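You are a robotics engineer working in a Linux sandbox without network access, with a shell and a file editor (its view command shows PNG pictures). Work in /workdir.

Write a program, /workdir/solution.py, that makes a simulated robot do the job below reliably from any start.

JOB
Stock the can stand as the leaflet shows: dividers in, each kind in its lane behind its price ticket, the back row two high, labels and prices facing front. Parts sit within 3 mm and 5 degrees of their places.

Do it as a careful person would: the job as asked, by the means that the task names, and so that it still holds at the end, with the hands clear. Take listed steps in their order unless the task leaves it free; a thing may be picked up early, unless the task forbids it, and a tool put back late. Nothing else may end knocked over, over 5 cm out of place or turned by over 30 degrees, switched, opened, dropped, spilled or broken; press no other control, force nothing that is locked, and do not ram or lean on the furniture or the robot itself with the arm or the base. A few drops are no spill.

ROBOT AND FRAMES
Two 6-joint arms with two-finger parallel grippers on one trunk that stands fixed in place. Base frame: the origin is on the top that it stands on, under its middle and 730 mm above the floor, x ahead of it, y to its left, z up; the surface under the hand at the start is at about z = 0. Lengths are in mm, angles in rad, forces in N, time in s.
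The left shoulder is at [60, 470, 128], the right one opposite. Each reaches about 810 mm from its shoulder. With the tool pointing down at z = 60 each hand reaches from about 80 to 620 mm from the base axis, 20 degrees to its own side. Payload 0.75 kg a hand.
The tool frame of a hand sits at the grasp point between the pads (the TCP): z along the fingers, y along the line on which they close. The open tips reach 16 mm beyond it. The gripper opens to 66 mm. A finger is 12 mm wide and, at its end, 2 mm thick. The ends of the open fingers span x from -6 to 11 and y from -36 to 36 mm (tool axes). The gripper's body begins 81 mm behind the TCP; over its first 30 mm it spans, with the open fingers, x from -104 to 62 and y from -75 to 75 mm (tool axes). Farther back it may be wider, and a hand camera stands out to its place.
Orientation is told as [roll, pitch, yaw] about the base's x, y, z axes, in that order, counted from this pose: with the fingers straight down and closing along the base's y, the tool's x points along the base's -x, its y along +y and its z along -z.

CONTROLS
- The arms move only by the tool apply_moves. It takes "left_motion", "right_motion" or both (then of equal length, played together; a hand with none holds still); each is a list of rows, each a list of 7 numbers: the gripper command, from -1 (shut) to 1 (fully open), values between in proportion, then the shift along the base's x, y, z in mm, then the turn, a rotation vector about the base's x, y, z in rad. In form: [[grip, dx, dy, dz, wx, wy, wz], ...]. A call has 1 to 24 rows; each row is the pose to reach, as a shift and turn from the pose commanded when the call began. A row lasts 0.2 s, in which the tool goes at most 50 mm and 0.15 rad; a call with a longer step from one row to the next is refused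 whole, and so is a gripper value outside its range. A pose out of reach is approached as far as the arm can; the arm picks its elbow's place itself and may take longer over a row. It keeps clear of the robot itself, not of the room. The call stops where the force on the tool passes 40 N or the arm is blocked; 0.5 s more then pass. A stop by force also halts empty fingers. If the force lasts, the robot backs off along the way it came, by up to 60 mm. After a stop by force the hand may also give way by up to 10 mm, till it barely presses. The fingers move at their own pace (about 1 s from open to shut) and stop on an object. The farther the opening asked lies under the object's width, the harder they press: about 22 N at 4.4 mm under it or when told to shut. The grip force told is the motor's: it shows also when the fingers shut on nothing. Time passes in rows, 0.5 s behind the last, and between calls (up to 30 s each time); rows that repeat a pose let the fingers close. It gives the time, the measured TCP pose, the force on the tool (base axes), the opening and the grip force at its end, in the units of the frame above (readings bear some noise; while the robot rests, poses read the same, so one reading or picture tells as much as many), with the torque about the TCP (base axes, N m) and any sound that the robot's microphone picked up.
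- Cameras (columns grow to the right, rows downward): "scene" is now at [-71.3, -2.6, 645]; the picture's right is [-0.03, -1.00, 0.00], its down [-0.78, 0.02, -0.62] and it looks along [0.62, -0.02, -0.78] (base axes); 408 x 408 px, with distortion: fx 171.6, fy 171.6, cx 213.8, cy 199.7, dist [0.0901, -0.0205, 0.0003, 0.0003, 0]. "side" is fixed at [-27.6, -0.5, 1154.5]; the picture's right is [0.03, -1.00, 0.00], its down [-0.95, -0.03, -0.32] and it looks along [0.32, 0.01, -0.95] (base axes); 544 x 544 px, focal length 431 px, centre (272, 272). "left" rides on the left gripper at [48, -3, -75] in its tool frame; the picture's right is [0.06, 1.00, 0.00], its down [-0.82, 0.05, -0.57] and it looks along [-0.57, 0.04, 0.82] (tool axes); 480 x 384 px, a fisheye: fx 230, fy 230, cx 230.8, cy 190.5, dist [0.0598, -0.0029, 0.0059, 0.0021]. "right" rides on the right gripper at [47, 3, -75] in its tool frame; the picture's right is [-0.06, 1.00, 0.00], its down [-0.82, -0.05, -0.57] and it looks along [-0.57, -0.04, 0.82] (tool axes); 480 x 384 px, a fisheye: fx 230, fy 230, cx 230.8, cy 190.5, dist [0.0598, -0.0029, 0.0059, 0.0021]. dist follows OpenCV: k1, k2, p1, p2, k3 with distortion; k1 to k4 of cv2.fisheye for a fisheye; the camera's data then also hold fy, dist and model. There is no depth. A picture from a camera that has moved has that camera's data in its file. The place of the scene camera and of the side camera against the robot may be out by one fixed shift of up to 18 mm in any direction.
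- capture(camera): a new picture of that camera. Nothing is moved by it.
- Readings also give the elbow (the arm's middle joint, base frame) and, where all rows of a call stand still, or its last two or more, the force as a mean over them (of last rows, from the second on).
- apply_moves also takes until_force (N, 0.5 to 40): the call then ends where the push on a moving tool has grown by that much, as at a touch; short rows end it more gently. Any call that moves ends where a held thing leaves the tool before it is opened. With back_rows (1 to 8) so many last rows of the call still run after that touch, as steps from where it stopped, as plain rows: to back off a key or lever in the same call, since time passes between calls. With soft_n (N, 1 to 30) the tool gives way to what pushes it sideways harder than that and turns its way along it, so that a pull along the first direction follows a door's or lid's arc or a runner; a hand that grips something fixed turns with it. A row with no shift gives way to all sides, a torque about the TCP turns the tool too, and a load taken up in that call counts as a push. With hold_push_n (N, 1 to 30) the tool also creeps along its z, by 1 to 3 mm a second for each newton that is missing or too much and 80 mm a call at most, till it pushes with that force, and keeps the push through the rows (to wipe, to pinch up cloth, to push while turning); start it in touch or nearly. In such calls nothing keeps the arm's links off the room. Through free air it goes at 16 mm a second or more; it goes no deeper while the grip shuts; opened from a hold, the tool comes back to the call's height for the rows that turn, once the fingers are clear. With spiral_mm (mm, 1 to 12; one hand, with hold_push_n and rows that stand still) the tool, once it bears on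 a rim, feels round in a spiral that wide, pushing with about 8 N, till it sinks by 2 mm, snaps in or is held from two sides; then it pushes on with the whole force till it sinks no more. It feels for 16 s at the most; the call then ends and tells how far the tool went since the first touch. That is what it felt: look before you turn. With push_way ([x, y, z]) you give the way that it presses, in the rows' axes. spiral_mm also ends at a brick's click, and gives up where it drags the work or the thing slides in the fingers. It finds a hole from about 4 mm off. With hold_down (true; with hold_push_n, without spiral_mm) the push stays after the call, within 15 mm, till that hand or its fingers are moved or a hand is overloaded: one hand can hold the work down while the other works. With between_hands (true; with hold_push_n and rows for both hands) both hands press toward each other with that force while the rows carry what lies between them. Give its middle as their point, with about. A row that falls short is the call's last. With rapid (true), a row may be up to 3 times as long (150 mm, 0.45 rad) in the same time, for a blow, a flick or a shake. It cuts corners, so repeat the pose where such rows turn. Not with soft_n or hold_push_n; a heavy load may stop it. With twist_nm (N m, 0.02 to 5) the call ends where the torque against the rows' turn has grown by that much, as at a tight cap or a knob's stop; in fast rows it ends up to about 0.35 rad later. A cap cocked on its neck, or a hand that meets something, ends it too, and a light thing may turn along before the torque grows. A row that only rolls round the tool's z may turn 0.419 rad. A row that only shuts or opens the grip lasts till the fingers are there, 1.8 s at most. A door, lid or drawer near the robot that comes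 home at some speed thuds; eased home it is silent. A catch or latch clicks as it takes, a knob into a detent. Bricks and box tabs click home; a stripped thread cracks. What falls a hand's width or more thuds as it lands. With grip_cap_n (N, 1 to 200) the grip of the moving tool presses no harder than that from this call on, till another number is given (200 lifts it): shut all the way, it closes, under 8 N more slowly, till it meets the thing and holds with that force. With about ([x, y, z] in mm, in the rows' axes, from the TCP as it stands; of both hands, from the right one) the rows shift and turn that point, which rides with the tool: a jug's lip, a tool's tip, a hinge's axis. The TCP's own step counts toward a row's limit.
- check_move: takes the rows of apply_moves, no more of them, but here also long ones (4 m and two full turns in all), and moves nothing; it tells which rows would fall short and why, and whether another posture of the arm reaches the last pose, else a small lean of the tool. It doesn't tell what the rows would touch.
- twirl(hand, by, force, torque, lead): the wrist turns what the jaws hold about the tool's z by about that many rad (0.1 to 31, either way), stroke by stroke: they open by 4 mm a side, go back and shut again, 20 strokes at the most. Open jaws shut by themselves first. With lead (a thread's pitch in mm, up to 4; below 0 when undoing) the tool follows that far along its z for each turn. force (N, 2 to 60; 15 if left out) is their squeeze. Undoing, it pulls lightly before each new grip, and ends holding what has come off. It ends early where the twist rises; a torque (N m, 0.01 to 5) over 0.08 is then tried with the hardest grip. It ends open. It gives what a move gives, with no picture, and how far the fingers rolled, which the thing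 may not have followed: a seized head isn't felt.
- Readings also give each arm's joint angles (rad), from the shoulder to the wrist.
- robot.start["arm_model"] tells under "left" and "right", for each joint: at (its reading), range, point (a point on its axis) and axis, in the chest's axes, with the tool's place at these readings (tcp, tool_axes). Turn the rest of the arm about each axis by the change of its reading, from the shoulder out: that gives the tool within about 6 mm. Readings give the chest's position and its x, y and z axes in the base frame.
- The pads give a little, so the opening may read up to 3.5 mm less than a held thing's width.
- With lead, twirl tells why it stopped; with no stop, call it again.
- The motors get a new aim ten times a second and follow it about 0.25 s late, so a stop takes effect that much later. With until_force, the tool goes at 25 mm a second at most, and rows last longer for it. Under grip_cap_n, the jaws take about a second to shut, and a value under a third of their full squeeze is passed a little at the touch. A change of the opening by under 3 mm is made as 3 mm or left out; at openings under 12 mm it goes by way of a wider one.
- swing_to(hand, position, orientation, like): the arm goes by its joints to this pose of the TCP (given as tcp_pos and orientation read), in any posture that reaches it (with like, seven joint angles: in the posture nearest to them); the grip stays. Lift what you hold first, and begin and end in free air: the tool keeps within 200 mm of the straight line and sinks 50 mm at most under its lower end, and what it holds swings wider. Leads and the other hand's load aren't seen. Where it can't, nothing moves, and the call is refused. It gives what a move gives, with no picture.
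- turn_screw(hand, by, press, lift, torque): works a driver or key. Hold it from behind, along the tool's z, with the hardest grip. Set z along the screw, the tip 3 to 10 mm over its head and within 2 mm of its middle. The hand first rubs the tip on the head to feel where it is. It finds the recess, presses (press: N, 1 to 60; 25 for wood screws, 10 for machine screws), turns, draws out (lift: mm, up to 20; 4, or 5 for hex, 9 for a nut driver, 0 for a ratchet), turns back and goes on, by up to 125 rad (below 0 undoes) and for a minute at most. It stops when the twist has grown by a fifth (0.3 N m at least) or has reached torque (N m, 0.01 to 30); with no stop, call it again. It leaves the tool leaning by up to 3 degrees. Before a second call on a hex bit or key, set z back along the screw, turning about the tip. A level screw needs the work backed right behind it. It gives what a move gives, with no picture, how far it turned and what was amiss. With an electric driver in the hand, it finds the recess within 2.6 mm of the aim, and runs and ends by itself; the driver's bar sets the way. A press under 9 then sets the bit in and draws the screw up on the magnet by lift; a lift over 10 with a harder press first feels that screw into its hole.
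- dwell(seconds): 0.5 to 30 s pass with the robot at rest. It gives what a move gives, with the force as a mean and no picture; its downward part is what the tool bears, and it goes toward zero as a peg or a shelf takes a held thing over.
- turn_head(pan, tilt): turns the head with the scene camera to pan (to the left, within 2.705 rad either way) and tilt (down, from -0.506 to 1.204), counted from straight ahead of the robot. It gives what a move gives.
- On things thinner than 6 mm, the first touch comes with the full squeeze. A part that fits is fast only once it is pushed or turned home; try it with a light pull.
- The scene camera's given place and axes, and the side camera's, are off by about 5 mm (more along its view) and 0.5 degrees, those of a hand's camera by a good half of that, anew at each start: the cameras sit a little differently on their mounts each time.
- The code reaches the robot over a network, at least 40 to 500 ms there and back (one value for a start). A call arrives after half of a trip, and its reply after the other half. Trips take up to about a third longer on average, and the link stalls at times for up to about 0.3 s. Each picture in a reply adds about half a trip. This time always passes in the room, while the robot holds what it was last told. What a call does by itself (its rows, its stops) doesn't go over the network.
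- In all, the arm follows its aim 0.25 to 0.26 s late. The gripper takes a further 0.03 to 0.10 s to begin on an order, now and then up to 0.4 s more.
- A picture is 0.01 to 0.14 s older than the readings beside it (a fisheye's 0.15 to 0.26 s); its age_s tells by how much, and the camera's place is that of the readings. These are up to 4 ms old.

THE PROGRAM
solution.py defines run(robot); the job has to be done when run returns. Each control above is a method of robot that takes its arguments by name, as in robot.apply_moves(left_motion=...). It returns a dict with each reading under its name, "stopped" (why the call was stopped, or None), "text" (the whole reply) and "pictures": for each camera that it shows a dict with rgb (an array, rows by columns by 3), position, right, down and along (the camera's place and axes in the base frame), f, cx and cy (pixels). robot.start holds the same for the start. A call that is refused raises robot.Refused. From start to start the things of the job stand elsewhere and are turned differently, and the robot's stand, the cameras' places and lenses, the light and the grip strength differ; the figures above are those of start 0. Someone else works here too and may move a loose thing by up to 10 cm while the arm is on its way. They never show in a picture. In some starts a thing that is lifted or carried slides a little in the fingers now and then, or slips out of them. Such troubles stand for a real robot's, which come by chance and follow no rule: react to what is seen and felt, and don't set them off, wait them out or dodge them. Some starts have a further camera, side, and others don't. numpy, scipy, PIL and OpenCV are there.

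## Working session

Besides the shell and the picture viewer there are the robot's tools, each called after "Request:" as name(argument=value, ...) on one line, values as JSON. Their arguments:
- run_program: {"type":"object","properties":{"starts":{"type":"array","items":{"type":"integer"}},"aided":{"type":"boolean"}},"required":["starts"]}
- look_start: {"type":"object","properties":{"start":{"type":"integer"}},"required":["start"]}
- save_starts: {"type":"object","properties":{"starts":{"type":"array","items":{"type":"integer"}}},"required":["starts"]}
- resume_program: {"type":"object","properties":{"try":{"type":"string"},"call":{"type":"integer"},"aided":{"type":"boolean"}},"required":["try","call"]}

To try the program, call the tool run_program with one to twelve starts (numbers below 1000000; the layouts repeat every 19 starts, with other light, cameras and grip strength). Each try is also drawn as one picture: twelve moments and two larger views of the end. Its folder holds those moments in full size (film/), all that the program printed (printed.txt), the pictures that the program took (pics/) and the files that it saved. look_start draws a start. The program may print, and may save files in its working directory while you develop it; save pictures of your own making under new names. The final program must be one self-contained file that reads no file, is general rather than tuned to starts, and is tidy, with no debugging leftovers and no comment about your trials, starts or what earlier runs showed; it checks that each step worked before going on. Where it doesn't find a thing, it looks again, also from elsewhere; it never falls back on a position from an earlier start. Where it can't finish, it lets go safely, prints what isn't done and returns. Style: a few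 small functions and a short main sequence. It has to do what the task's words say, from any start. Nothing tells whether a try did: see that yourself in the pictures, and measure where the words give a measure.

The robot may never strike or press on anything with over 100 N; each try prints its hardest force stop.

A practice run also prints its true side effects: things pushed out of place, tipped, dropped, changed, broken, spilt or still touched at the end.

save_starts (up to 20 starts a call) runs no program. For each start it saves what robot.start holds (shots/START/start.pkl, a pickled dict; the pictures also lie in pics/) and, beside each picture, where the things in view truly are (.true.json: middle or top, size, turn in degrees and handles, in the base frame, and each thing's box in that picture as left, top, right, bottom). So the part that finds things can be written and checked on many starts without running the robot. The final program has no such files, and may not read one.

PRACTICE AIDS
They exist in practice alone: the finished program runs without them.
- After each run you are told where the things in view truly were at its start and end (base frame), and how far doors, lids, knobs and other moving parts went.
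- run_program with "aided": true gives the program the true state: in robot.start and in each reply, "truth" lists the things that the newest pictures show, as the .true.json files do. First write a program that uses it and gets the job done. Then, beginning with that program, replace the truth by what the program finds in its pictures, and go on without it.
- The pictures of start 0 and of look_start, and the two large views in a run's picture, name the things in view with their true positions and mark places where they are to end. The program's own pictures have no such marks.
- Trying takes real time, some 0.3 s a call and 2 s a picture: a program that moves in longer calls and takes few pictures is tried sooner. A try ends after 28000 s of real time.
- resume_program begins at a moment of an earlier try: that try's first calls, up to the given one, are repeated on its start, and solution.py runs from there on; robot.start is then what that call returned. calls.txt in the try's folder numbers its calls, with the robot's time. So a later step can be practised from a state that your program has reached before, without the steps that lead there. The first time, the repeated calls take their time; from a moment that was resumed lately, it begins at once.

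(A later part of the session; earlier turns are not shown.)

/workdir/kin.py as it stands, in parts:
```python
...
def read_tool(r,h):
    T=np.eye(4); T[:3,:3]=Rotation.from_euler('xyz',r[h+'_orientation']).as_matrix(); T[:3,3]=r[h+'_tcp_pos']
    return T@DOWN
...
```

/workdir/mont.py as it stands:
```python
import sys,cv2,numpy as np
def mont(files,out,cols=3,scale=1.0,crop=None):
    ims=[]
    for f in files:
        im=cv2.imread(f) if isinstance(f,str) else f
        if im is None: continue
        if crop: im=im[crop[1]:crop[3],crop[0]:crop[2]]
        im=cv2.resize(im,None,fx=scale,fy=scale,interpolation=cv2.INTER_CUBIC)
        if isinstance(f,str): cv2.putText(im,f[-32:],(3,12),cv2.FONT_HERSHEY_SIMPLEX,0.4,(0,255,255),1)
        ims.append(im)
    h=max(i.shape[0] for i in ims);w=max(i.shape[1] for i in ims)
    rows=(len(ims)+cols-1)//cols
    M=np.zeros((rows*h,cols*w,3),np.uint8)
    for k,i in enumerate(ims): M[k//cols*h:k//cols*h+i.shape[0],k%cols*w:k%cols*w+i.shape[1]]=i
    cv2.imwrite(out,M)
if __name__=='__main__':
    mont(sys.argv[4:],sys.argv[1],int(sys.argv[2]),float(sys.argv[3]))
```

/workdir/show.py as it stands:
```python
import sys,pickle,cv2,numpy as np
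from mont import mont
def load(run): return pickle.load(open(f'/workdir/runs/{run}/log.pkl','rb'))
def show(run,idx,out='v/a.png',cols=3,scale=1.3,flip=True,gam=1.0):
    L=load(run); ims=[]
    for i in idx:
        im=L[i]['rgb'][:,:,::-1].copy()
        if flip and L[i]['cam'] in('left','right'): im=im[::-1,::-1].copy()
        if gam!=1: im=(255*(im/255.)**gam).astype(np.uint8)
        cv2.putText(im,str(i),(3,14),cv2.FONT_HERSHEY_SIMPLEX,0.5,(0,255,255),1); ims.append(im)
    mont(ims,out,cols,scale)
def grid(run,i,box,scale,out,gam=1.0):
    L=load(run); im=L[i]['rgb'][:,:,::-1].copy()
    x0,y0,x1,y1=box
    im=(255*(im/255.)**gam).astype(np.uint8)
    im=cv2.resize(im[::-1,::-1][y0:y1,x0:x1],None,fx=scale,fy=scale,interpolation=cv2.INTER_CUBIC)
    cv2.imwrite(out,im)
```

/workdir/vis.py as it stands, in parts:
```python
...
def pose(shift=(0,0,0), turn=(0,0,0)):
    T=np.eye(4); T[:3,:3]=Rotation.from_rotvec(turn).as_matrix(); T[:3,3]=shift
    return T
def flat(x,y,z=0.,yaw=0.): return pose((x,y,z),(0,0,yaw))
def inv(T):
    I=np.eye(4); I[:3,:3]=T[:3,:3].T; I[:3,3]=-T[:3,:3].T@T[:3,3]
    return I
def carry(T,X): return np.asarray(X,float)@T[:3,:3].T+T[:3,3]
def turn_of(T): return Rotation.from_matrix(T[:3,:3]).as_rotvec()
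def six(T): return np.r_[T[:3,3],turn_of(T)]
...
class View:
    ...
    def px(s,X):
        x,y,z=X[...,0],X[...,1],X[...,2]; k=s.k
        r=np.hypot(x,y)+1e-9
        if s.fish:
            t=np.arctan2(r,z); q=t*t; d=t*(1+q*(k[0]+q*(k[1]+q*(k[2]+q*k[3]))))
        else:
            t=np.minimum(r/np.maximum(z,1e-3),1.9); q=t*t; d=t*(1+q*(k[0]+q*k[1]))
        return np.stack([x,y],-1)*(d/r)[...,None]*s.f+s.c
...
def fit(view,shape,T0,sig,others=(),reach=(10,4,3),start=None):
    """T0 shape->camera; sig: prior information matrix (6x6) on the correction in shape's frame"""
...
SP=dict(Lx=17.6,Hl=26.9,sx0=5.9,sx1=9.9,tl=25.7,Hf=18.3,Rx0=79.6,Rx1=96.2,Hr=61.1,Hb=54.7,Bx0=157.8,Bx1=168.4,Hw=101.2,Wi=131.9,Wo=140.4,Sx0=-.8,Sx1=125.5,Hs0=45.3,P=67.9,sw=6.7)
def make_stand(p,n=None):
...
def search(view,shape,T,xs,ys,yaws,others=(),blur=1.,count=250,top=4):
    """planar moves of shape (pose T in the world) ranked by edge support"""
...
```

Request:
run_program(starts=[1,8,11,14], aided=true)

```text
start 1: the program ran to its end; ended at 217 s after 141 calls; force stops 0; side effects: none; picture: runs/004_start1/film.png
truly, at the start (base frame, mm): divider middle [371.0, 228.0, 52.0], turned -79.0 degrees; divider middle [377.0, 201.0, 52.0], turned -79.0 degrees; divider middle [382.0, 173.0, 52.0], turned -79.0 degrees; blue price ticket middle [284.0, -231.0, 27.0], turned -102.0 degrees; yellow price ticket middle [206.0, -214.0, 27.0], turned -102.0 degrees; red price ticket middle [323.0, -239.0, 27.0], turned -102.0 degrees; green price ticket middle [245.0, -223.0, 27.0], turned -102.0 degrees; herring can middle [249.0, 425.0, 48.0], turned -63.0 degrees; pineapple can middle [241.0, -489.0, 48.0], turned -50.0 degrees; tomato paste can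 middle [322.0, 333.0, 48.0], turned -95.0 degrees; baked beans can middle [323.0, -480.0, 48.0], turned -107.0 degrees; herring can middle [405.0, 324.0, 48.0], turned -145.0 degrees; pineapple can middle [396.0, -388.0, 48.0], turned -96.0 degrees; tomato paste can middle [331.0, 416.0, 48.0], turned -106.0 degrees; baked beans can middle [406.0, -470.0, 48.0], turned -133.0 degrees; herring can middle [414.0, 406.0, 48.0], turned -146.0 degrees
truly, at the end (base frame, mm): divider middle [371.0, 228.0, 52.0], turned -79.0 degrees; divider middle [377.0, 201.0, 52.0], turned -79.0 degrees; divider middle [382.0, 173.0, 52.0], turned -79.0 degrees; blue price ticket middle [284.0, -231.0, 27.0], turned -102.0 degrees; yellow price ticket middle [206.0, -214.0, 27.0], turned -102.0 degrees; red price ticket middle [323.0, -239.0, 27.0], turned -102.0 degrees; green price ticket middle [245.0, -223.0, 27.0], turned -102.0 degrees; herring can middle [249.0, 425.0, 48.0], turned -63.0 degrees; pineapple can middle [241.0, -489.0, 48.0], turned -50.0 degrees; tomato paste can middle [322.0, 333.0, 48.0], turned -95.0 degrees; baked beans can middle [323.0, -480.0, 48.0], turned -107.0 degrees; herring can middle [405.0, 324.0, 48.0], turned -145.0 degrees; pineapple can middle [396.0, -388.0, 48.0], turned -96.0 degrees; tomato paste can middle [331.0, 416.0, 48.0], turned -106.0 degrees; baked beans can middle [406.0, -470.0, 48.0], turned -133.0 degrees; herring can middle [414.0, 406.0, 48.0], turned -146.0 degrees
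.9   0.12  0.18] F [-0.8, -0.4, -3.3] t 136.8 dt 1.8 []
right go [ 300 -150  170] err [-2.4 -2.9  9.5] [ 0.77 -0.48 -0.58] F [-4.9, -5.5, -2.6] t 138.2 dt 0.7 []
shot 29 right kin dt 0.8
right go [330 -80 170] err [ 1.1 -0.3 -1.5] [-0.28 -0.49  0.35] F [-4.7, -8.1, -2.9] t 142.2 dt 1.3 []
shot 30 right kin dt 0.8
right go [ 380 -110  190] err [  0.8   3.7 -13. ] [-1.26  1.58 -0.35] F [6.0, 7.6, 1.3] t 146.4 dt 1.3 []
shot 31 right kin dt 0.8
right go [400 -50 240] err [ 0.1 -2.4 -1.8] [-0.22  0.09  0.2 ] F [-1.8, -2.4, -1.7] t 149.7 dt 1.0 []
shot 32 right kin dt 0.9
right go [300 -20 160] err [ 1.7 -0.5 18.3] [ 2.19 -0.04 -0.93] F [0.5, 1.0, 2.5] t 153.5 dt 1.2 []
shot 33 right kin dt 0.8
right go [ 300 -110  150] err [ -2.2   3.2 -11.2] [-0.6   1.02  0.3 ] F [5.0, 6.7, -0.9] t 156.9 dt 1.0 []
shot 34 right kin dt 0.8
right go [250 -50 150] err [ 2.6 -2.6  9.2] [-2.31 -0.83  0.08] F [-2.0, -8.9, -2.0] t 162.5 dt 2.3 []
shot 35 right kin dt 0.7
right go [ 330 -190  200] err [-0.7  2.4 -6. ] [-0.76  1.75 -0.8 ] F [-2.4, -1.3, -4.3] t 167.8 dt 2.1 []
shot 36 right kin dt 0.8
right go [ 250 -190  140] err [ 1.7 -1.   4.3] [-1.23 -0.36 -0.55] F [3.7, 6.1, 0.6] t 171.9 dt 1.4 []
shot 37 right kin dt 0.9
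right go [ 360 -250  200] err [-3.1  0.7  3.6] [ 1.54  1.42 -0.36] F [-5.6, -3.6, -3.3] t 176.5 dt 1.7 []
shot 38 right kin dt 1.0
right go [280 -50 200] err [ 2.4 -2.  -1.9] [-0.91 -0.01  0.21] F [-5.5, -8.4, -3.7] t 181.6 dt 1.9 []
shot 39 right kin dt 0.8
right go [ 380 -100  160] err [ -3.7   3.9 -13.5] [-1.47  0.98  0.71] F [6.0, 8.7, 0.7] t 185.2 dt 1.1 []
shot 40 right kin dt 0.9
right go [370  10 170] err [-0.4 -4.  10.3] [ 1.14  1.06 -0.21] F [-5.2, -6.9, -2.2] t 189.5 dt 1.5 []
shot 41 right kin dt 0.9
right go [ 240 -100  240] err [  5.7   4.5 -10.4] [-1.98 -0.3   0.43] F [0.0, 0.3, -3.7] t 193.8 dt 1.4 []
shot 42 right kin dt 0.7
right go [ 300 -330  170] err [ 0.  -1.9 13. ] [1.4  2.58 0.51] F [6.3, 2.1, 1.2] t 198.9 dt 1.9 []
shot 43 right kin dt 0.9
right go [260  50 140] err [-1.4 -4.7 -1.8] [-0.93 -0.43 -0.17] F [-2.7, -8.5, -2.0] t 203.9 dt 1.8 []
shot 44 right kin dt 0.9
right go [330  90 160] err [-2.1 -0.5 -1.7] [ 0.01 -0.   -0.09] F [-6.3, -10.5, -2.0] t 207.6 dt 1.0 []
shot 45 right kin dt 0.9
right go [ 300 -200  250] err [ 4.4  6.7 -2.5] [-1.09  0.11  0.4 ] F [5.8, 6.7, 3.1] t 213.1 dt 2.1 []
right go [ 250 -450  300] err [-0.3 -3.4  7.8] [ 0.92  0.17 -0.29] F [4.3, 0.5, -0.1] t 215.6 dt 1.3 []
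shot 46 scene  dt 0.7
shot 47 side  dt 0.9

start 8: the program ran to its end; ended at 185 s after 141 calls; force stops 0; side effects: none; picture: runs/004_start8/film.png
truly, at the start (base frame, mm): divider middle [393.0, 223.0, 52.0], turned -86.0 degrees; divider middle [395.0, 195.0, 52.0], turned -86.0 degrees; divider middle [396.0, 167.0, 52.0], turned -86.0 degrees; blue price ticket middle [404.0, -236.0, 27.0], turned -81.0 degrees; yellow price ticket middle [325.0, -249.0, 27.0], turned -81.0 degrees; red price ticket middle [443.0, -230.0, 27.0], turned -81.0 degrees; green price ticket middle [364.0, -242.0, 27.0], turned -81.0 degrees; herring can middle [295.0, 435.0, 48.0], turned -74.0 degrees; pineapple can middle [253.0, -491.0, 48.0], turned -57.0 degrees; tomato paste can middle [350.0, 332.0, 48.0], turned -105.0 degrees; baked beans can middle [336.0, -492.0, 48.0], turned -115.0 degrees; herring can middle [429.0, 307.0, 48.0], turned -156.0 degrees; pineapple can middle [421.0, -411.0, 48.0], turned -104.0 degrees; tomato paste can middle [374.0, 411.0, 48.0], turned -117.0 degrees; baked beans can middle [419.0, -494.0, 48.0], turned -141.0 degrees; herring can middle [454.0, 387.0, 48.0], turned -157.0 degrees
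truly, at the end (base frame, mm): divider middle [393.0, 223.0, 52.0], turned -86.0 degrees; divider middle [395.0, 195.0, 52.0], turned -86.0 degrees; divider middle [396.0, 167.0, 52.0], turned -86.0 degrees; blue price ticket middle [404.0, -236.0, 27.0], turned -81.0 degrees; yellow price ticket middle [325.0, -249.0, 27.0], turned -81.0 degrees; red price ticket middle [443.0, -230.0, 27.0], turned -81.0 degrees; green price ticket middle [364.0, -242.0, 27.0], turned -81.0 degrees; herring can middle [295.0, 435.0, 48.0], turned -74.0 degrees; pineapple can middle [253.0, -491.0, 48.0], turned -57.0 degrees; tomato paste can middle [350.0, 332.0, 48.0], turned -105.0 degrees; baked beans can middle [336.0, -492.0, 48.0], turned -115.0 degrees; herring can middle [429.0, 307.0, 48.0], turned -156.0 degrees; pineapple can middle [421.0, -411.0, 48.0], turned -104.0 degrees; tomato paste can middle [374.0, 411.0, 48.0], turned -117.0 degrees; baked beans can middle [419.0, -494.0, 48.0], turned -141.0 degrees; herring can middle [454.0, 387.0, 48.0], turned -157.0 degrees
7.8] [-1.9   0.12  0.41] F [-0.4, -1.7, -3.7] t 118.5 dt 1.8 []
right go [ 300 -150  170] err [-0.7 -2.5  9.5] [ 0.5  -0.78 -0.41] F [-5.6, -5.7, -2.3] t 119.7 dt 0.8 []
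shot 29 right kin dt 0.7
right go [330 -80 170] err [ 0.2 -2.  -2.1] [ 0.   -0.49  0.  ] F [-4.6, -8.4, -3.1] t 122.9 dt 1.2 []
shot 30 right kin dt 0.6
right go [ 380 -110  190] err [  0.8   5.6 -13.7] [-1.27  1.57  0.05] F [6.7, 8.9, 1.0] t 126.3 dt 1.2 []
shot 31 right kin dt 0.7
right go [400 -50 240] err [ 0.2 -3.1 -2.5] [-0.43  0.29  0.2 ] F [-0.2, -1.7, -2.4] t 128.9 dt 0.8 []
shot 32 right kin dt 0.7
right go [300 -20 160] err [ 2.2 -0.5 19.6] [ 2.53 -0.09 -0.35] F [0.4, 0.1, 1.9] t 132.1 dt 1.1 []
shot 33 right kin dt 1.0
right go [ 300 -110  150] err [ -1.7   2.9 -15.4] [-1.12  1.3   0.34] F [5.3, 7.8, 0.1] t 134.7 dt 0.8 []
shot 34 right kin dt 0.7
right go [250 -50 150] err [ 0.5 -3.3 11.9] [-2.3  -0.71  0.03] F [-3.0, -9.3, -2.5] t 139.7 dt 1.9 []
shot 35 right kin dt 0.8
right go [ 330 -190  200] err [-1.7  1.  -8.4] [-0.72  1.85 -0.63] F [-2.4, -2.0, -3.7] t 144.0 dt 1.6 []
shot 36 right kin dt 0.7
right go [ 250 -190  140] err [3.5 1.5 4.6] [-1.09 -0.41 -0.51] F [3.9, 6.8, 0.1] t 147.4 dt 1.2 []
shot 37 right kin dt 0.9
right go [ 360 -250  200] err [-5.3 -1.   4.8] [ 1.25  1.36 -0.25] F [-6.1, -3.1, -3.5] t 151.3 dt 1.4 []
shot 38 right kin dt 0.7
right go [280 -50 200] err [ 3.1 -2.9 -3.7] [-1.04  0.18  0.32] F [-4.9, -8.8, -4.3] t 155.5 dt 1.6 []
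shot 39 right kin dt 0.8
right go [ 380 -100  160] err [ -3.3   3.5 -13.6] [-1.84  1.09  0.55] F [5.9, 10.2, 1.6] t 158.4 dt 0.9 []
shot 40 right kin dt 0.6
right go [370  10 170] err [-1.9 -3.6 10.2] [ 1.56  1.   -0.39] F [-6.3, -7.5, -1.8] t 162.0 dt 1.3 []
shot 41 right kin dt 0.7
right go [ 240 -100  240] err [ 8.5  6.2 -8.7] [-1.97 -0.35  0.2 ] F [0.9, 1.9, -3.5] t 165.7 dt 1.3 []
shot 42 right kin dt 0.6
right go [ 300 -330  170] err [-2.6 -0.6 12.5] [1.11 2.64 0.62] F [5.7, 2.2, 0.2] t 169.9 dt 1.6 []
shot 43 right kin dt 0.8
right go [260  50 140] err [-1.  -3.9 -1.6] [-1.2  -0.46  0.34] F [-3.4, -9.4, -2.4] t 174.4 dt 1.6 []
shot 44 right kin dt 1.0
right go [330  90 160] err [-1.9  0.  -0.1] [ 0.05  0.47 -0.45] F [-7.0, -9.6, -1.8] t 177.2 dt 0.9 []
shot 45 right kin dt 0.8
right go [ 300 -200  250] err [ 1.9  8.1 -7.7] [-1.37 -0.12  0.69] F [4.3, 6.1, 1.5] t 182.0 dt 1.8 []
right go [ 250 -450  300] err [ 2.6 -4.7  8.8] [ 0.8  -0.18 -0.51] F [4.3, 1.7, 2.6] t 184.4 dt 1.2 []
shot 46 scene  dt 0.6
shot 47 side  dt 0.6

start 11: the program ran to its end; ended at 203 s after 141 calls; force stops 0; side effects: none; picture: runs/004_start11/film.png
truly, at the start (base frame, mm): divider middle [400.0, 224.0, 52.0], turned -103.0 degrees; divider middle [393.0, 196.0, 52.0], turned -103.0 degrees; divider middle [387.0, 169.0, 52.0], turned -103.0 degrees; blue price ticket middle [341.0, -261.0, 27.0], turned -84.0 degrees; yellow price ticket middle [262.0, -269.0, 27.0], turned -84.0 degrees; red price ticket middle [381.0, -256.0, 27.0], turned -84.0 degrees; green price ticket middle [302.0, -265.0, 27.0], turned -84.0 degrees; herring can middle [239.0, 437.0, 48.0], turned -72.0 degrees; pineapple can middle [288.0, -475.0, 48.0], turned -48.0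 degrees; tomato paste can middle [297.0, 335.0, 48.0], turned -104.0 degrees; baked beans can middle [371.0, -463.0, 48.0], turned -105.0 degrees; herring can middle [377.0, 313.0, 48.0], turned -155.0 degrees; pineapple can middle [441.0, -369.0, 48.0], turned -94.0 degrees; tomato paste can middle [319.0, 415.0, 48.0], turned -116.0 degrees; baked beans can middle [453.0, -451.0, 48.0], turned -132.0 degrees; herring can middle [399.0, 393.0, 48.0], turned -155.0 degrees
truly, at the end (base frame, mm): divider middle [400.0, 224.0, 52.0], turned -103.0 degrees; divider middle [393.0, 196.0, 52.0], turned -103.0 degrees; divider middle [387.0, 169.0, 52.0], turned -103.0 degrees; blue price ticket middle [341.0, -261.0, 27.0], turned -84.0 degrees; yellow price ticket middle [262.0, -269.0, 27.0], turned -84.0 degrees; red price ticket middle [381.0, -256.0, 27.0], turned -84.0 degrees; green price ticket middle [302.0, -265.0, 27.0], turned -84.0 degrees; herring can middle [239.0, 437.0, 48.0], turned -72.0 degrees; pineapple can middle [288.0, -475.0, 48.0], turned -48.0 degrees; tomato paste can middle [297.0, 335.0, 48.0], turned -104.0 degrees; baked beans can middle [371.0, -463.0, 48.0], turned -105.0 degrees; herring can middle [377.0, 313.0, 48.0], turned -155.0 degrees; pineapple can middle [441.0, -369.0, 48.0], turned -94.0 degrees; tomato paste can middle [319.0, 415.0, 48.0], turned -116.0 degrees; baked beans can middle [453.0, -451.0, 48.0], turned -132.0 degrees; herring can middle [399.0, 393.0, 48.0], turned -155.0 degrees
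[-2.26  0.19  0.59] F [-1.7, -2.3, -5.6] t 129.1 dt 1.9 []
right go [ 300 -150  170] err [-2.  -3.9  7.7] [ 0.9  -0.45 -0.12] F [-5.5, -5.8, -1.3] t 130.3 dt 0.7 []
shot 29 right kin dt 0.7
right go [330 -80 170] err [ 1.3  0.9 -2. ] [-0.17 -0.49  0.26] F [-5.6, -10.7, -4.4] t 133.9 dt 1.1 []
shot 30 right kin dt 0.7
right go [ 380 -110  190] err [  1.3   4.9 -10.3] [-0.86  1.25 -0.5 ] F [7.3, 9.1, 2.6] t 137.6 dt 1.2 []
shot 31 right kin dt 0.7
right go [400 -50 240] err [ 0.3 -3.2  0.5] [-0.06  0.33  0.22] F [-3.6, -5.7, -3.6] t 140.7 dt 0.9 []
shot 32 right kin dt 0.8
right go [300 -20 160] err [ 1.5  0.9 16.9] [ 2.33 -0.53 -0.52] F [1.5, 1.6, 2.7] t 144.3 dt 1.1 []
shot 33 right kin dt 0.8
right go [ 300 -110  150] err [ -1.9   4.8 -13. ] [-1.18  1.41  0.25] F [5.6, 8.7, -0.4] t 147.3 dt 0.9 []
shot 34 right kin dt 0.7
right go [250 -50 150] err [-0.8 -6.1  7.4] [-2.3  -0.71 -0.03] F [-2.8, -11.7, -3.5] t 152.7 dt 2.1 []
shot 35 right kin dt 0.7
right go [ 330 -190  200] err [-1.1  1.6 -4.4] [-0.77  1.87 -0.52] F [-4.5, -4.4, -6.1] t 157.5 dt 1.8 []
shot 36 right kin dt 0.7
right go [ 250 -190  140] err [3.3 0.  4.1] [-1.   -0.96 -0.21] F [3.4, 7.4, 1.9] t 161.2 dt 1.2 []
shot 37 right kin dt 0.7
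right go [ 360 -250  200] err [-3.6 -0.3  1.6] [ 0.91  1.31 -0.72] F [-6.8, -5.9, -4.2] t 165.6 dt 1.6 []
shot 38 right kin dt 0.7
right go [280 -50 200] err [ 2.3 -2.3 -1.3] [-1.16  0.01  0.42] F [-3.9, -11.1, -5.2] t 170.2 dt 1.6 []
shot 39 right kin dt 0.7
right go [ 380 -100  160] err [ -2.6   4.7 -13.2] [-1.36  0.98  0.3 ] F [6.0, 11.0, 1.4] t 173.5 dt 1.0 []
shot 40 right kin dt 0.9
right go [370  10 170] err [-1.6 -5.6  9.8] [ 1.05  1.39 -0.08] F [-5.4, -8.9, -2.6] t 177.4 dt 1.3 []
shot 41 right kin dt 0.8
right go [ 240 -100  240] err [ 5.2  4.5 -9.5] [-1.84 -0.44  0.2 ] F [-0.2, -0.2, -5.5] t 181.4 dt 1.4 []
shot 42 right kin dt 0.8
right go [ 300 -330  170] err [-1.2  0.2 13.9] [1.15 2.47 0.16] F [7.1, 2.4, 2.0] t 185.9 dt 1.6 []
shot 43 right kin dt 0.9
right go [260  50 140] err [-2.1 -5.2 -5. ] [-0.93 -0.43  0.29] F [-4.3, -11.6, -3.0] t 190.8 dt 1.8 []
shot 44 right kin dt 1.0
right go [330  90 160] err [-1.4 -0.4 -1.1] [ 0.23  0.54 -0.09] F [-7.4, -12.5, -4.0] t 194.1 dt 1.0 []
shot 45 right kin dt 0.8
right go [ 300 -200  250] err [4.3 9.  0.3] [-1.37 -0.24  0.8 ] F [5.8, 7.3, 3.2] t 199.2 dt 2.1 []
right go [ 250 -450  300] err [ 1.8 -4.1  6.4] [ 0.92  0.11 -0.69] F [5.4, 1.4, 3.7] t 201.7 dt 1.3 []
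shot 46 scene  dt 0.6
shot 47 side  dt 0.7

start 14: the program ran to its end; ended at 170 s after 141 calls; force stops 0; side effects: none; picture: runs/004_start14/film.png
truly, at the start (base frame, mm): divider middle [351.0, 214.0, 52.0], turned -86.0 degrees; divider middle [354.0, 186.0, 52.0], turned -86.0 degrees; divider middle [356.0, 158.0, 52.0], turned -86.0 degrees; blue price ticket middle [393.0, -260.0, 27.0], turned -108.0 degrees; yellow price ticket middle [317.0, -236.0, 27.0], turned -108.0 degrees; red price ticket middle [432.0, -273.0, 27.0], turned -108.0 degrees; green price ticket middle [355.0, -248.0, 27.0], turned -108.0 degrees; herring can middle [247.0, 422.0, 48.0], turned -60.0 degrees; pineapple can middle [273.0, -455.0, 48.0], turned -56.0 degrees; tomato paste can middle [325.0, 335.0, 48.0], turned -92.0 degrees; baked beans can middle [356.0, -454.0, 48.0], turned -113.0 degrees; herring can middle [408.0, 330.0, 48.0], turned -142.0 degrees; pineapple can middle [438.0, -371.0, 48.0], turned -103.0 degrees; tomato paste can middle [330.0, 418.0, 48.0], turned -103.0 degrees; baked beans can middle [439.0, -454.0, 48.0], turned -140.0 degrees; herring can middle [413.0, 413.0, 48.0], turned -143.0 degrees
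truly, at the end (base frame, mm): divider middle [351.0, 214.0, 52.0], turned -86.0 degrees; divider middle [354.0, 186.0, 52.0], turned -86.0 degrees; divider middle [356.0, 158.0, 52.0], turned -86.0 degrees; blue price ticket middle [393.0, -260.0, 27.0], turned -108.0 degrees; yellow price ticket middle [317.0, -236.0, 27.0], turned -108.0 degrees; red price ticket middle [432.0, -273.0, 27.0], turned -108.0 degrees; green price ticket middle [355.0, -248.0, 27.0], turned -108.0 degrees; herring can middle [247.0, 422.0, 48.0], turned -60.0 degrees; pineapple can middle [273.0, -455.0, 48.0], turned -56.0 degrees; tomato paste can middle [325.0, 335.0, 48.0], turned -92.0 degrees; baked beans can middle [356.0, -454.0, 48.0], turned -113.0 degrees; herring can middle [408.0, 330.0, 48.0], turned -142.0 degrees; pineapple can middle [438.0, -371.0, 48.0], turned -103.0 degrees; tomato paste can middle [330.0, 418.0, 48.0], turned -103.0 degrees; baked beans can middle [439.0, -454.0, 48.0], turned -140.0 degrees; herring can middle [413.0, 413.0, 48.0], turned -143.0 degrees
 [-2.22  0.23  0.42] F [0.1, -1.2, -3.9] t 109.8 dt 1.7 []
right go [ 300 -150  170] err [-1.2 -4.2  9.8] [ 0.73 -0.43 -0.58] F [-4.4, -6.5, -2.5] t 110.8 dt 0.7 []
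shot 29 right kin dt 0.7
right go [330 -80 170] err [ 0.   1.3 -1.1] [-0.11 -0.6   0.27] F [-5.3, -9.2, -2.8] t 113.7 dt 1.0 []
shot 30 right kin dt 0.7
right go [ 380 -110  190] err [  1.5   3.8 -14.5] [-1.16  1.93 -0.01] F [5.0, 7.0, 0.0] t 116.8 dt 1.1 []
shot 31 right kin dt 0.6
right go [400 -50 240] err [ 0.8 -0.2  1.2] [-0.09 -0.18 -0.04] F [-0.5, -2.3, -1.6] t 119.1 dt 0.8 []
shot 32 right kin dt 0.7
right go [300 -20 160] err [ 0.8 -3.5 15.8] [ 1.97 -0.25 -0.08] F [1.6, 1.1, 2.1] t 122.0 dt 1.0 []
shot 33 right kin dt 0.6
right go [ 300 -110  150] err [ -0.7   4.5 -11.6] [-0.89  1.3   0.  ] F [5.7, 7.6, 0.0] t 124.2 dt 0.8 []
shot 34 right kin dt 0.7
right go [250 -50 150] err [-1.4 -3.2 11.3] [-2.31 -0.83  0.2 ] F [-1.6, -8.8, -2.1] t 128.9 dt 1.9 []
shot 35 right kin dt 0.7
right go [ 330 -190  200] err [ 0.5  1.8 -7. ] [-0.78  1.69 -0.69] F [-2.5, -2.2, -3.1] t 132.9 dt 1.5 []
shot 36 right kin dt 0.6
right go [ 250 -190  140] err [0.1 0.2 2. ] [-1.26 -0.51 -0.26] F [3.2, 7.4, 1.0] t 136.0 dt 1.1 []
shot 37 right kin dt 0.7
right go [ 360 -250  200] err [-4.4 -1.6  4.6] [ 1.2   1.36 -0.54] F [-6.0, -4.0, -3.0] t 139.7 dt 1.4 []
shot 38 right kin dt 0.7
right go [280 -50 200] err [ 2.1 -1.2 -0.1] [-0.99  0.2   0.38] F [-4.5, -10.5, -3.6] t 143.5 dt 1.5 []
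shot 39 right kin dt 0.8
right go [ 380 -100  160] err [ -1.8   4.5 -16.7] [-1.95  1.26  0.44] F [6.4, 10.1, 0.9] t 146.2 dt 0.9 []
shot 40 right kin dt 0.6
right go [370  10 170] err [-1.2 -5.3 13.8] [ 1.62  1.08 -0.2 ] F [-5.6, -8.8, -1.5] t 149.4 dt 1.2 []
shot 41 right kin dt 0.6
right go [ 240 -100  240] err [  7.    4.5 -11.2] [-2.2  -0.39  0.2 ] F [0.4, 1.0, -4.0] t 152.7 dt 1.2 []
shot 42 right kin dt 0.6
right go [ 300 -330  170] err [-3.7 -1.6 11.3] [0.72 3.04 0.55] F [6.8, 3.0, 1.1] t 156.6 dt 1.7 []
shot 43 right kin dt 0.7
right go [260  50 140] err [-0.5 -2.2 -2.3] [-0.5  -0.73  0.21] F [-3.3, -9.2, -2.9] t 160.7 dt 1.6 []
shot 44 right kin dt 0.7
right go [330  90 160] err [-0.1 -1.   0.3] [ 0.12 -0.01 -0.32] F [-7.4, -10.9, -2.2] t 163.1 dt 0.8 []
shot 45 right kin dt 0.6
right go [ 300 -200  250] err [ 4.3  7.9 -3.4] [-1.38  0.51  0.81] F [5.1, 7.3, 2.5] t 167.7 dt 1.8 []
right go [ 250 -450  300] err [ 2.9 -7.3  7.2] [ 0.92 -0.12 -0.57] F [5.5, 0.6, 3.3] t 170.0 dt 1.1 []
shot 46 scene  dt 0.6
shot 47 side  dt 0.7
```

```bash
cd /workdir
cat > t3.py <<'E'
from kin import *
from show import load
from mont import mont
import pickle
S=make_stand(SP); st=pickle.load(open('stands.pkl','rb')); res={}
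for k in (1,8,11,14):
    L=load(f'004_start{k}'); a=st[k,'side']; TS=flat(a[0,3],a[1,3],0,0)
    for h in('left','right'):
        rows=[]; corr=None
        idx=[i for i,p in enumerate(L) if p['cam']==h and p['tag']=='kin']
        for i in idx:
            v=View(L[i])
            f=search(v,S,TS,np.arange(-40,41,3.),np.arange(-40,41,3.),np.radians(np.arange(-8,9,2)),blur=1.5,top=3)
            T,q,H,_=max((fit(v,S,inv(v.T)@TS,[20,20,20,.08,.08,.08],reach=(12,8,4,3),start=inv(v.T)@g[1]) for g in f),key=lambda r:r[1])
            C=TS@inv(T); rows.append(np.r_[q,C[:3,3]-v.told[:3,3],np.degrees(turn_of(C@inv(v.told)))]); res[k,i]=(T,q,H)
        rows=np.array(rows); print(k,h,'mean',np.median(rows,0),'sd',1.5*np.median(np.abs(rows-np.median(rows,0)),0),'minq',rows[:,0].min().round(2))
        if k==1 and h=='left': print(rows)
pickle.dump(res,open('kinfits.pkl','wb'))
L=load('004_start1')
mont([L[i]['rgb'][::-1,::-1,::-1].copy() for i in (0,1,3,4,23,26)],'v/a.png',3,1.3)
E
python3 t3.py
```

```text
1 left mean [ 0.52 -3.17 11.84 -5.89 -0.32 -1.09  1.03] sd [0.09 3.34 1.76 2.11 0.51 0.08 0.2 ] minq 0.26
[[  0.52  -3.17  11.62  -7.3    0.04  -1.15   0.95]
 [  0.52  -1.9   13.28  -5.24  -0.43  -1.1    1.1 ]
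 [  0.55  -3.72  10.96  -4.36  -0.32  -0.6    0.99]
 [  0.65  -4.11  11.84  -6.22  -0.95  -0.46   0.74]
 [  0.58  -5.38  12.06  -5.45  -0.28  -0.59   0.87]
 [  0.46  -5.51  12.03  -5.89   0.03  -1.05   1.08]
 [  0.45   0.68  12.69  -4.8   -0.44  -1.07   1.19]
 [  0.61  -6.1   10.66  -5.56   0.28  -1.06   1.22]
 [  0.42   0.01   9.25  -8.22  -0.58  -1.1    1.05]
 [  0.58 -10.47   9.96  -5.1    0.28  -1.37   1.44]
 [  0.48  -2.67  13.67  -7.22  -0.34  -1.09   1.03]
 [  0.58  -0.95  12.75  -4.02  -0.82  -1.13   0.89]
 [  0.66  -3.9   11.23  -4.4   -0.66  -0.44   0.73]
 [  0.46  -1.56  13.62  -8.78  -0.13  -1.09   1.17]
 [  0.48  -7.71   6.74  -8.54   0.11  -0.96   1.14]
 [  0.26   0.78   9.13  -9.95  -0.13  -1.44   1.03]
 [  0.38   1.69  18.6   -7.7   -1.17  -1.67   0.25]]
1 right mean [ 0.55 -3.24  8.47 -3.89  0.83  0.36  0.41] sd [0.08 2.26 1.72 1.02 0.66 0.42 0.33] minq 0.45
8 left mean [ 0.49 11.43  1.29  1.45 -2.24  2.13  1.76] sd [0.11 1.52 3.48 2.3  0.39 0.37 0.23] minq 0.28
8 right mean [ 0.51 13.77 -7.59  2.31  2.18  0.33  0.91] sd [0.11 2.29 2.03 2.01 0.28 0.49 0.19] minq 0.29
11 left mean [  0.53 -11.77  10.63  -5.69   0.15  -0.8   -1.98] sd [0.1  1.24 3.02 1.47 0.37 0.48 0.22] minq 0.27
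11 right mean [  0.54 -15.07  10.2   -2.06   3.58   1.76  -2.7 ] sd [0.09 5.02 1.82 2.46 0.48 0.53 0.17] minq 0.43
14 left mean [  0.52   0.92 -11.95  -1.76  -1.56   0.37   0.42] sd [0.08 2.59 2.64 1.87 0.27 0.2  0.17] minq 0.23
14 right mean [  0.54   0.73 -12.36  -3.93  -2.37  -0.73  -3.73] sd [0.1  4.69 2.82 2.   1.31 1.7  0.83] minq 0.16
```

View /workdir/v/a.png

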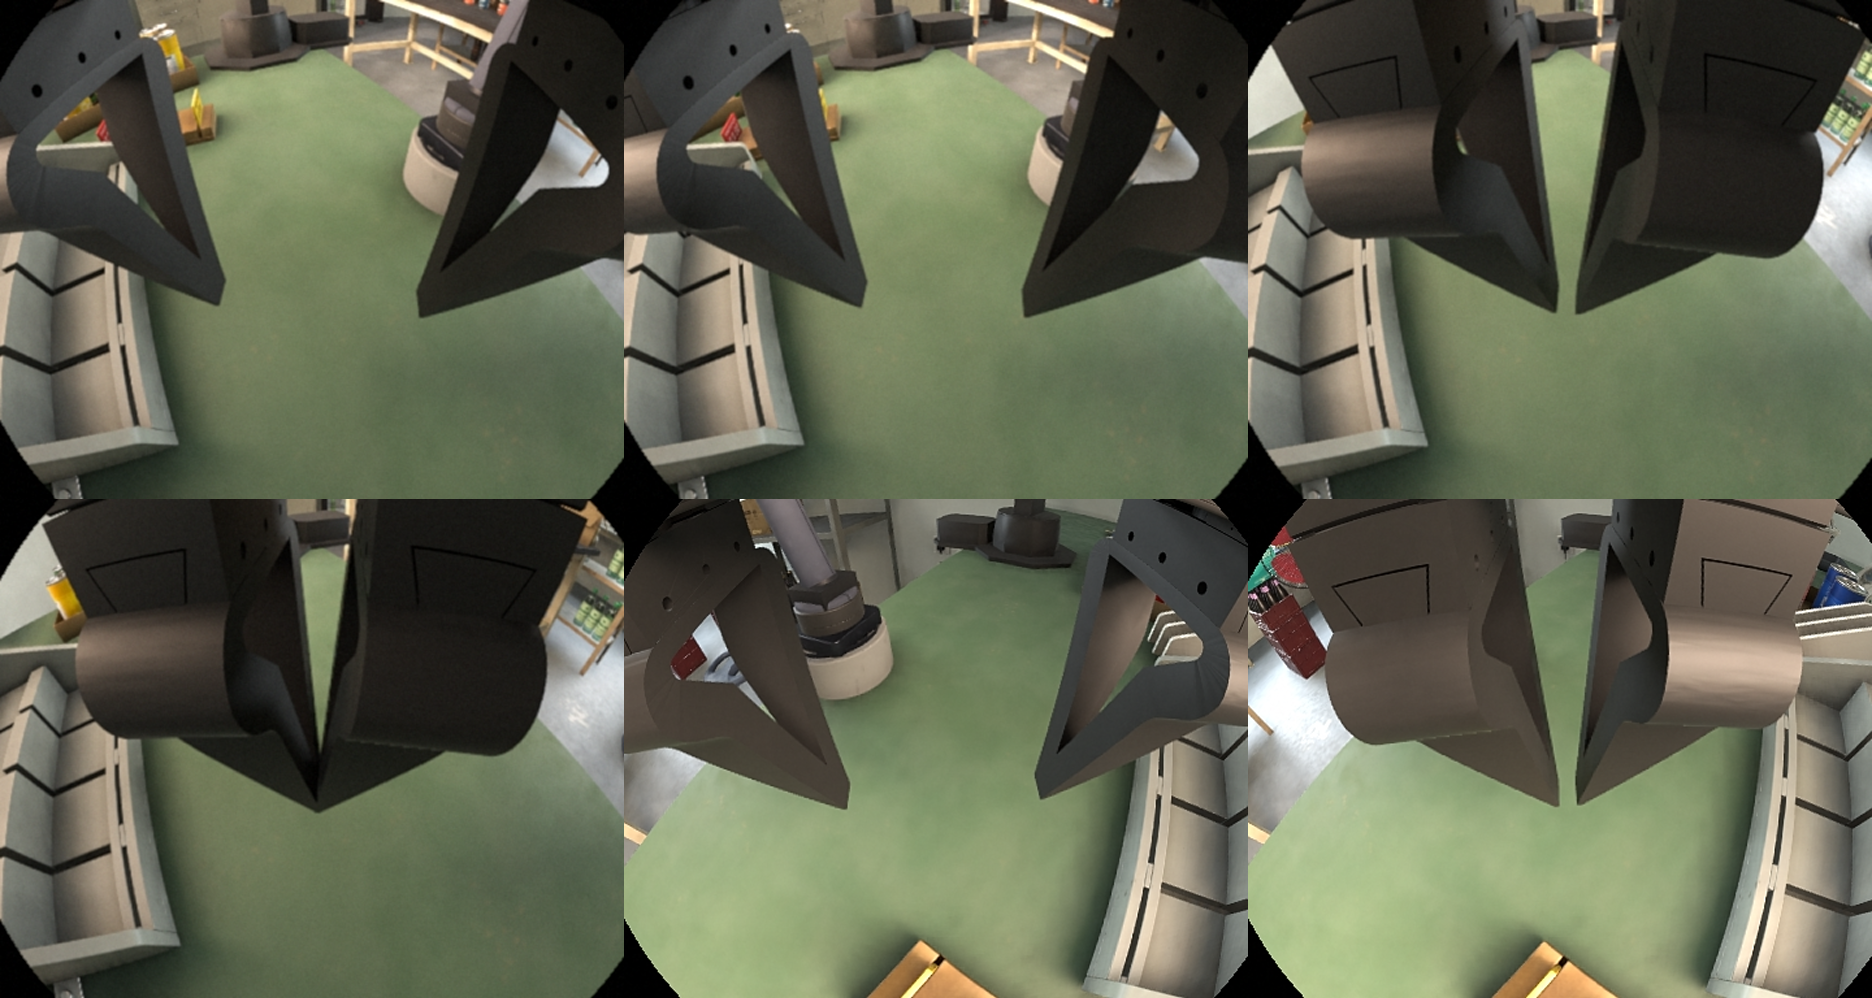

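```bash
cd /workdir; python3 -c "
from show import *
L=load('004_start1')
print([(L[i]['reading']['right_opening']) for i in range(23,29)])
ims=[cv2.resize((255*(L[i]['rgb'][::-1,::-1,::-1]/255.)**.7).astype(np.uint8)[0:260],None,fx=3,fy=3,interpolation=cv2.INTER_CUBIC) for i in (23,25)]
cv2.imwrite('v/a.png',np.vstack(ims))"
```

```text
[65.9, 52.9, 33.1, 6.1, 0.0, 65.9]
```

View /workdir/v/a.png

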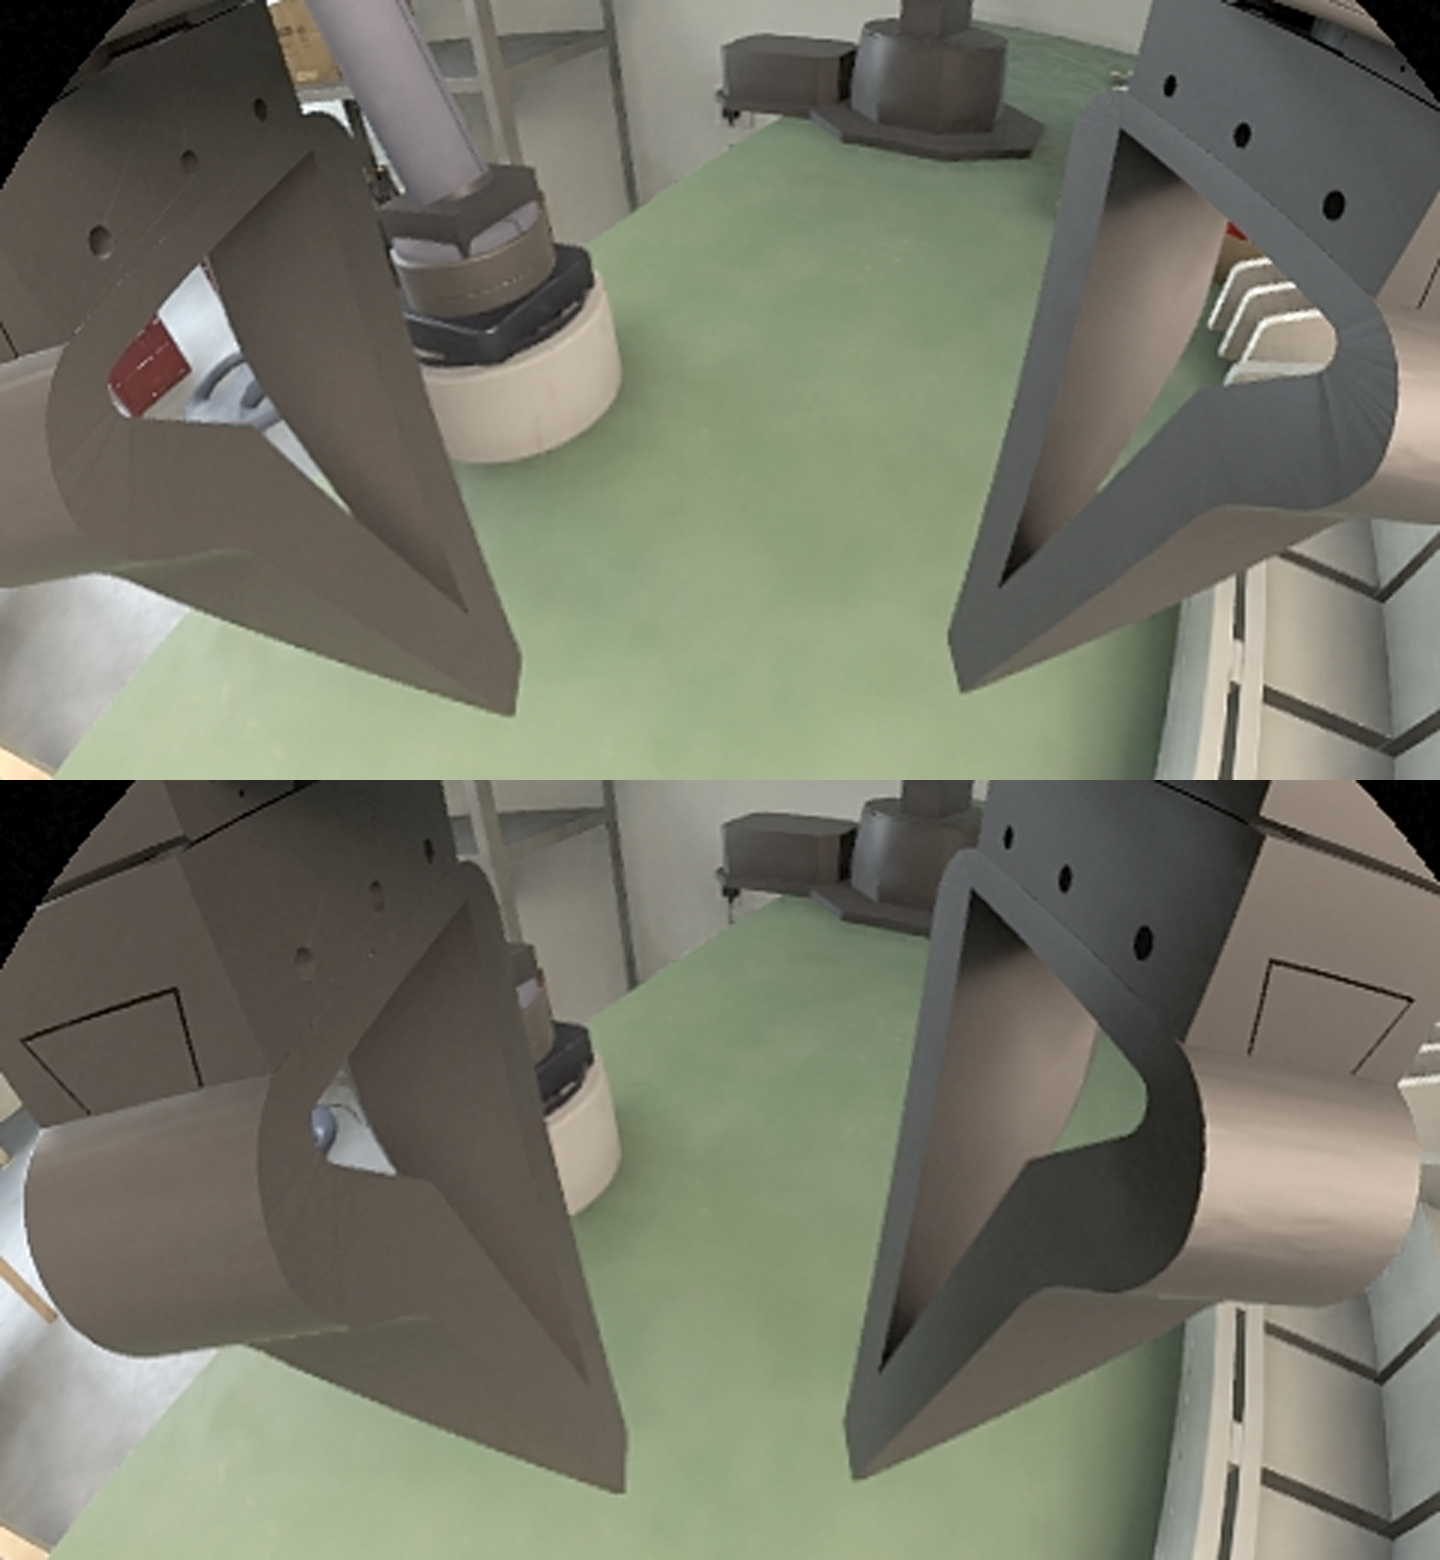

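```bash
cd /workdir; cat > t4.py <<'E'
from kin import *
from show import load
from scipy.optimize import least_squares
L=load('004_start1')
names='tipnear tipfar apex fartop holeknee s1 s2 s3 innerfartop nearknee cyltop cylmid cylbot'.split()
obs={(23,-1):[(962,693),(947,638),(1002,587),(1121,128),(1197,390),(1169,86),(1242,134),(1333,205),(1078,118),(1225,505)],
(23,1):[(515,717),(522,655),(468,612),(315,152),(262,428),(260,108),(189,161),(99,242),(350,140),(245,550)],
(25,-1):[(853,700),(843,640),(881,592),(972,108),(1028,380),(1008,57),(1065,98),(1143,163),(943,100),(1048,507)],
(25,1):[(626,713),(627,648),(590,606),(470,120),(432,402),(428,71),(377,114),(304,182),(492,112),(420,538)]}
v=View(L[23]); M0=inv(read_tool(L[23]['reading'],'right'))@v.told; print(six(M0))
def res(x):
    M=M0@pose(x[:3],x[3:6]); X=x[6:].reshape(-1,3); o=[x[:3]/3,x[3:6]/.005]
    for (i,s),uv in obs.items():
        uv=np.array([479,383])-((np.array(uv)+.5)/3-.5)
        P=X.copy(); P[:,1]=s*(P[:,1]+L[i]['reading']['right_opening']/2)
        o.append((v.px(carry(inv(M),P))-uv).ravel())
    return np.concatenate(o)
r=least_squares(res,np.r_[np.zeros(6),np.tile([0,0,-10.],10)],loss='soft_l1')
print(r.x[:3],np.degrees(r.x[3:6]),np.sqrt(np.mean(r.fun**2)))
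for n,p in zip(names,r.x[6:].reshape(-1,3)): print(n,p)
E
python3 t4.py
```

```text
[ 47.17   2.87 -74.9   -0.47  -0.5    1.57]
[-1.45  0.06  0.04] [-0.01 -0.08 -0.1 ] 0.4968578073743575
tipnear [ 6.43 -0.39 14.45]
tipfar [-4.07 -0.24 15.13]
apex [-0.22  1.78 -3.28]
fartop [-19.06   6.71 -55.98]
holeknee [  6.55   6.66 -42.55]
s1 [-14.51   7.71 -62.3 ]
s2 [ -2.38   7.65 -62.43]
s3 [  9.44   7.83 -62.32]
innerfartop [-28.72   7.21 -53.7 ]
nearknee [ 16.22   6.63 -38.26]
```

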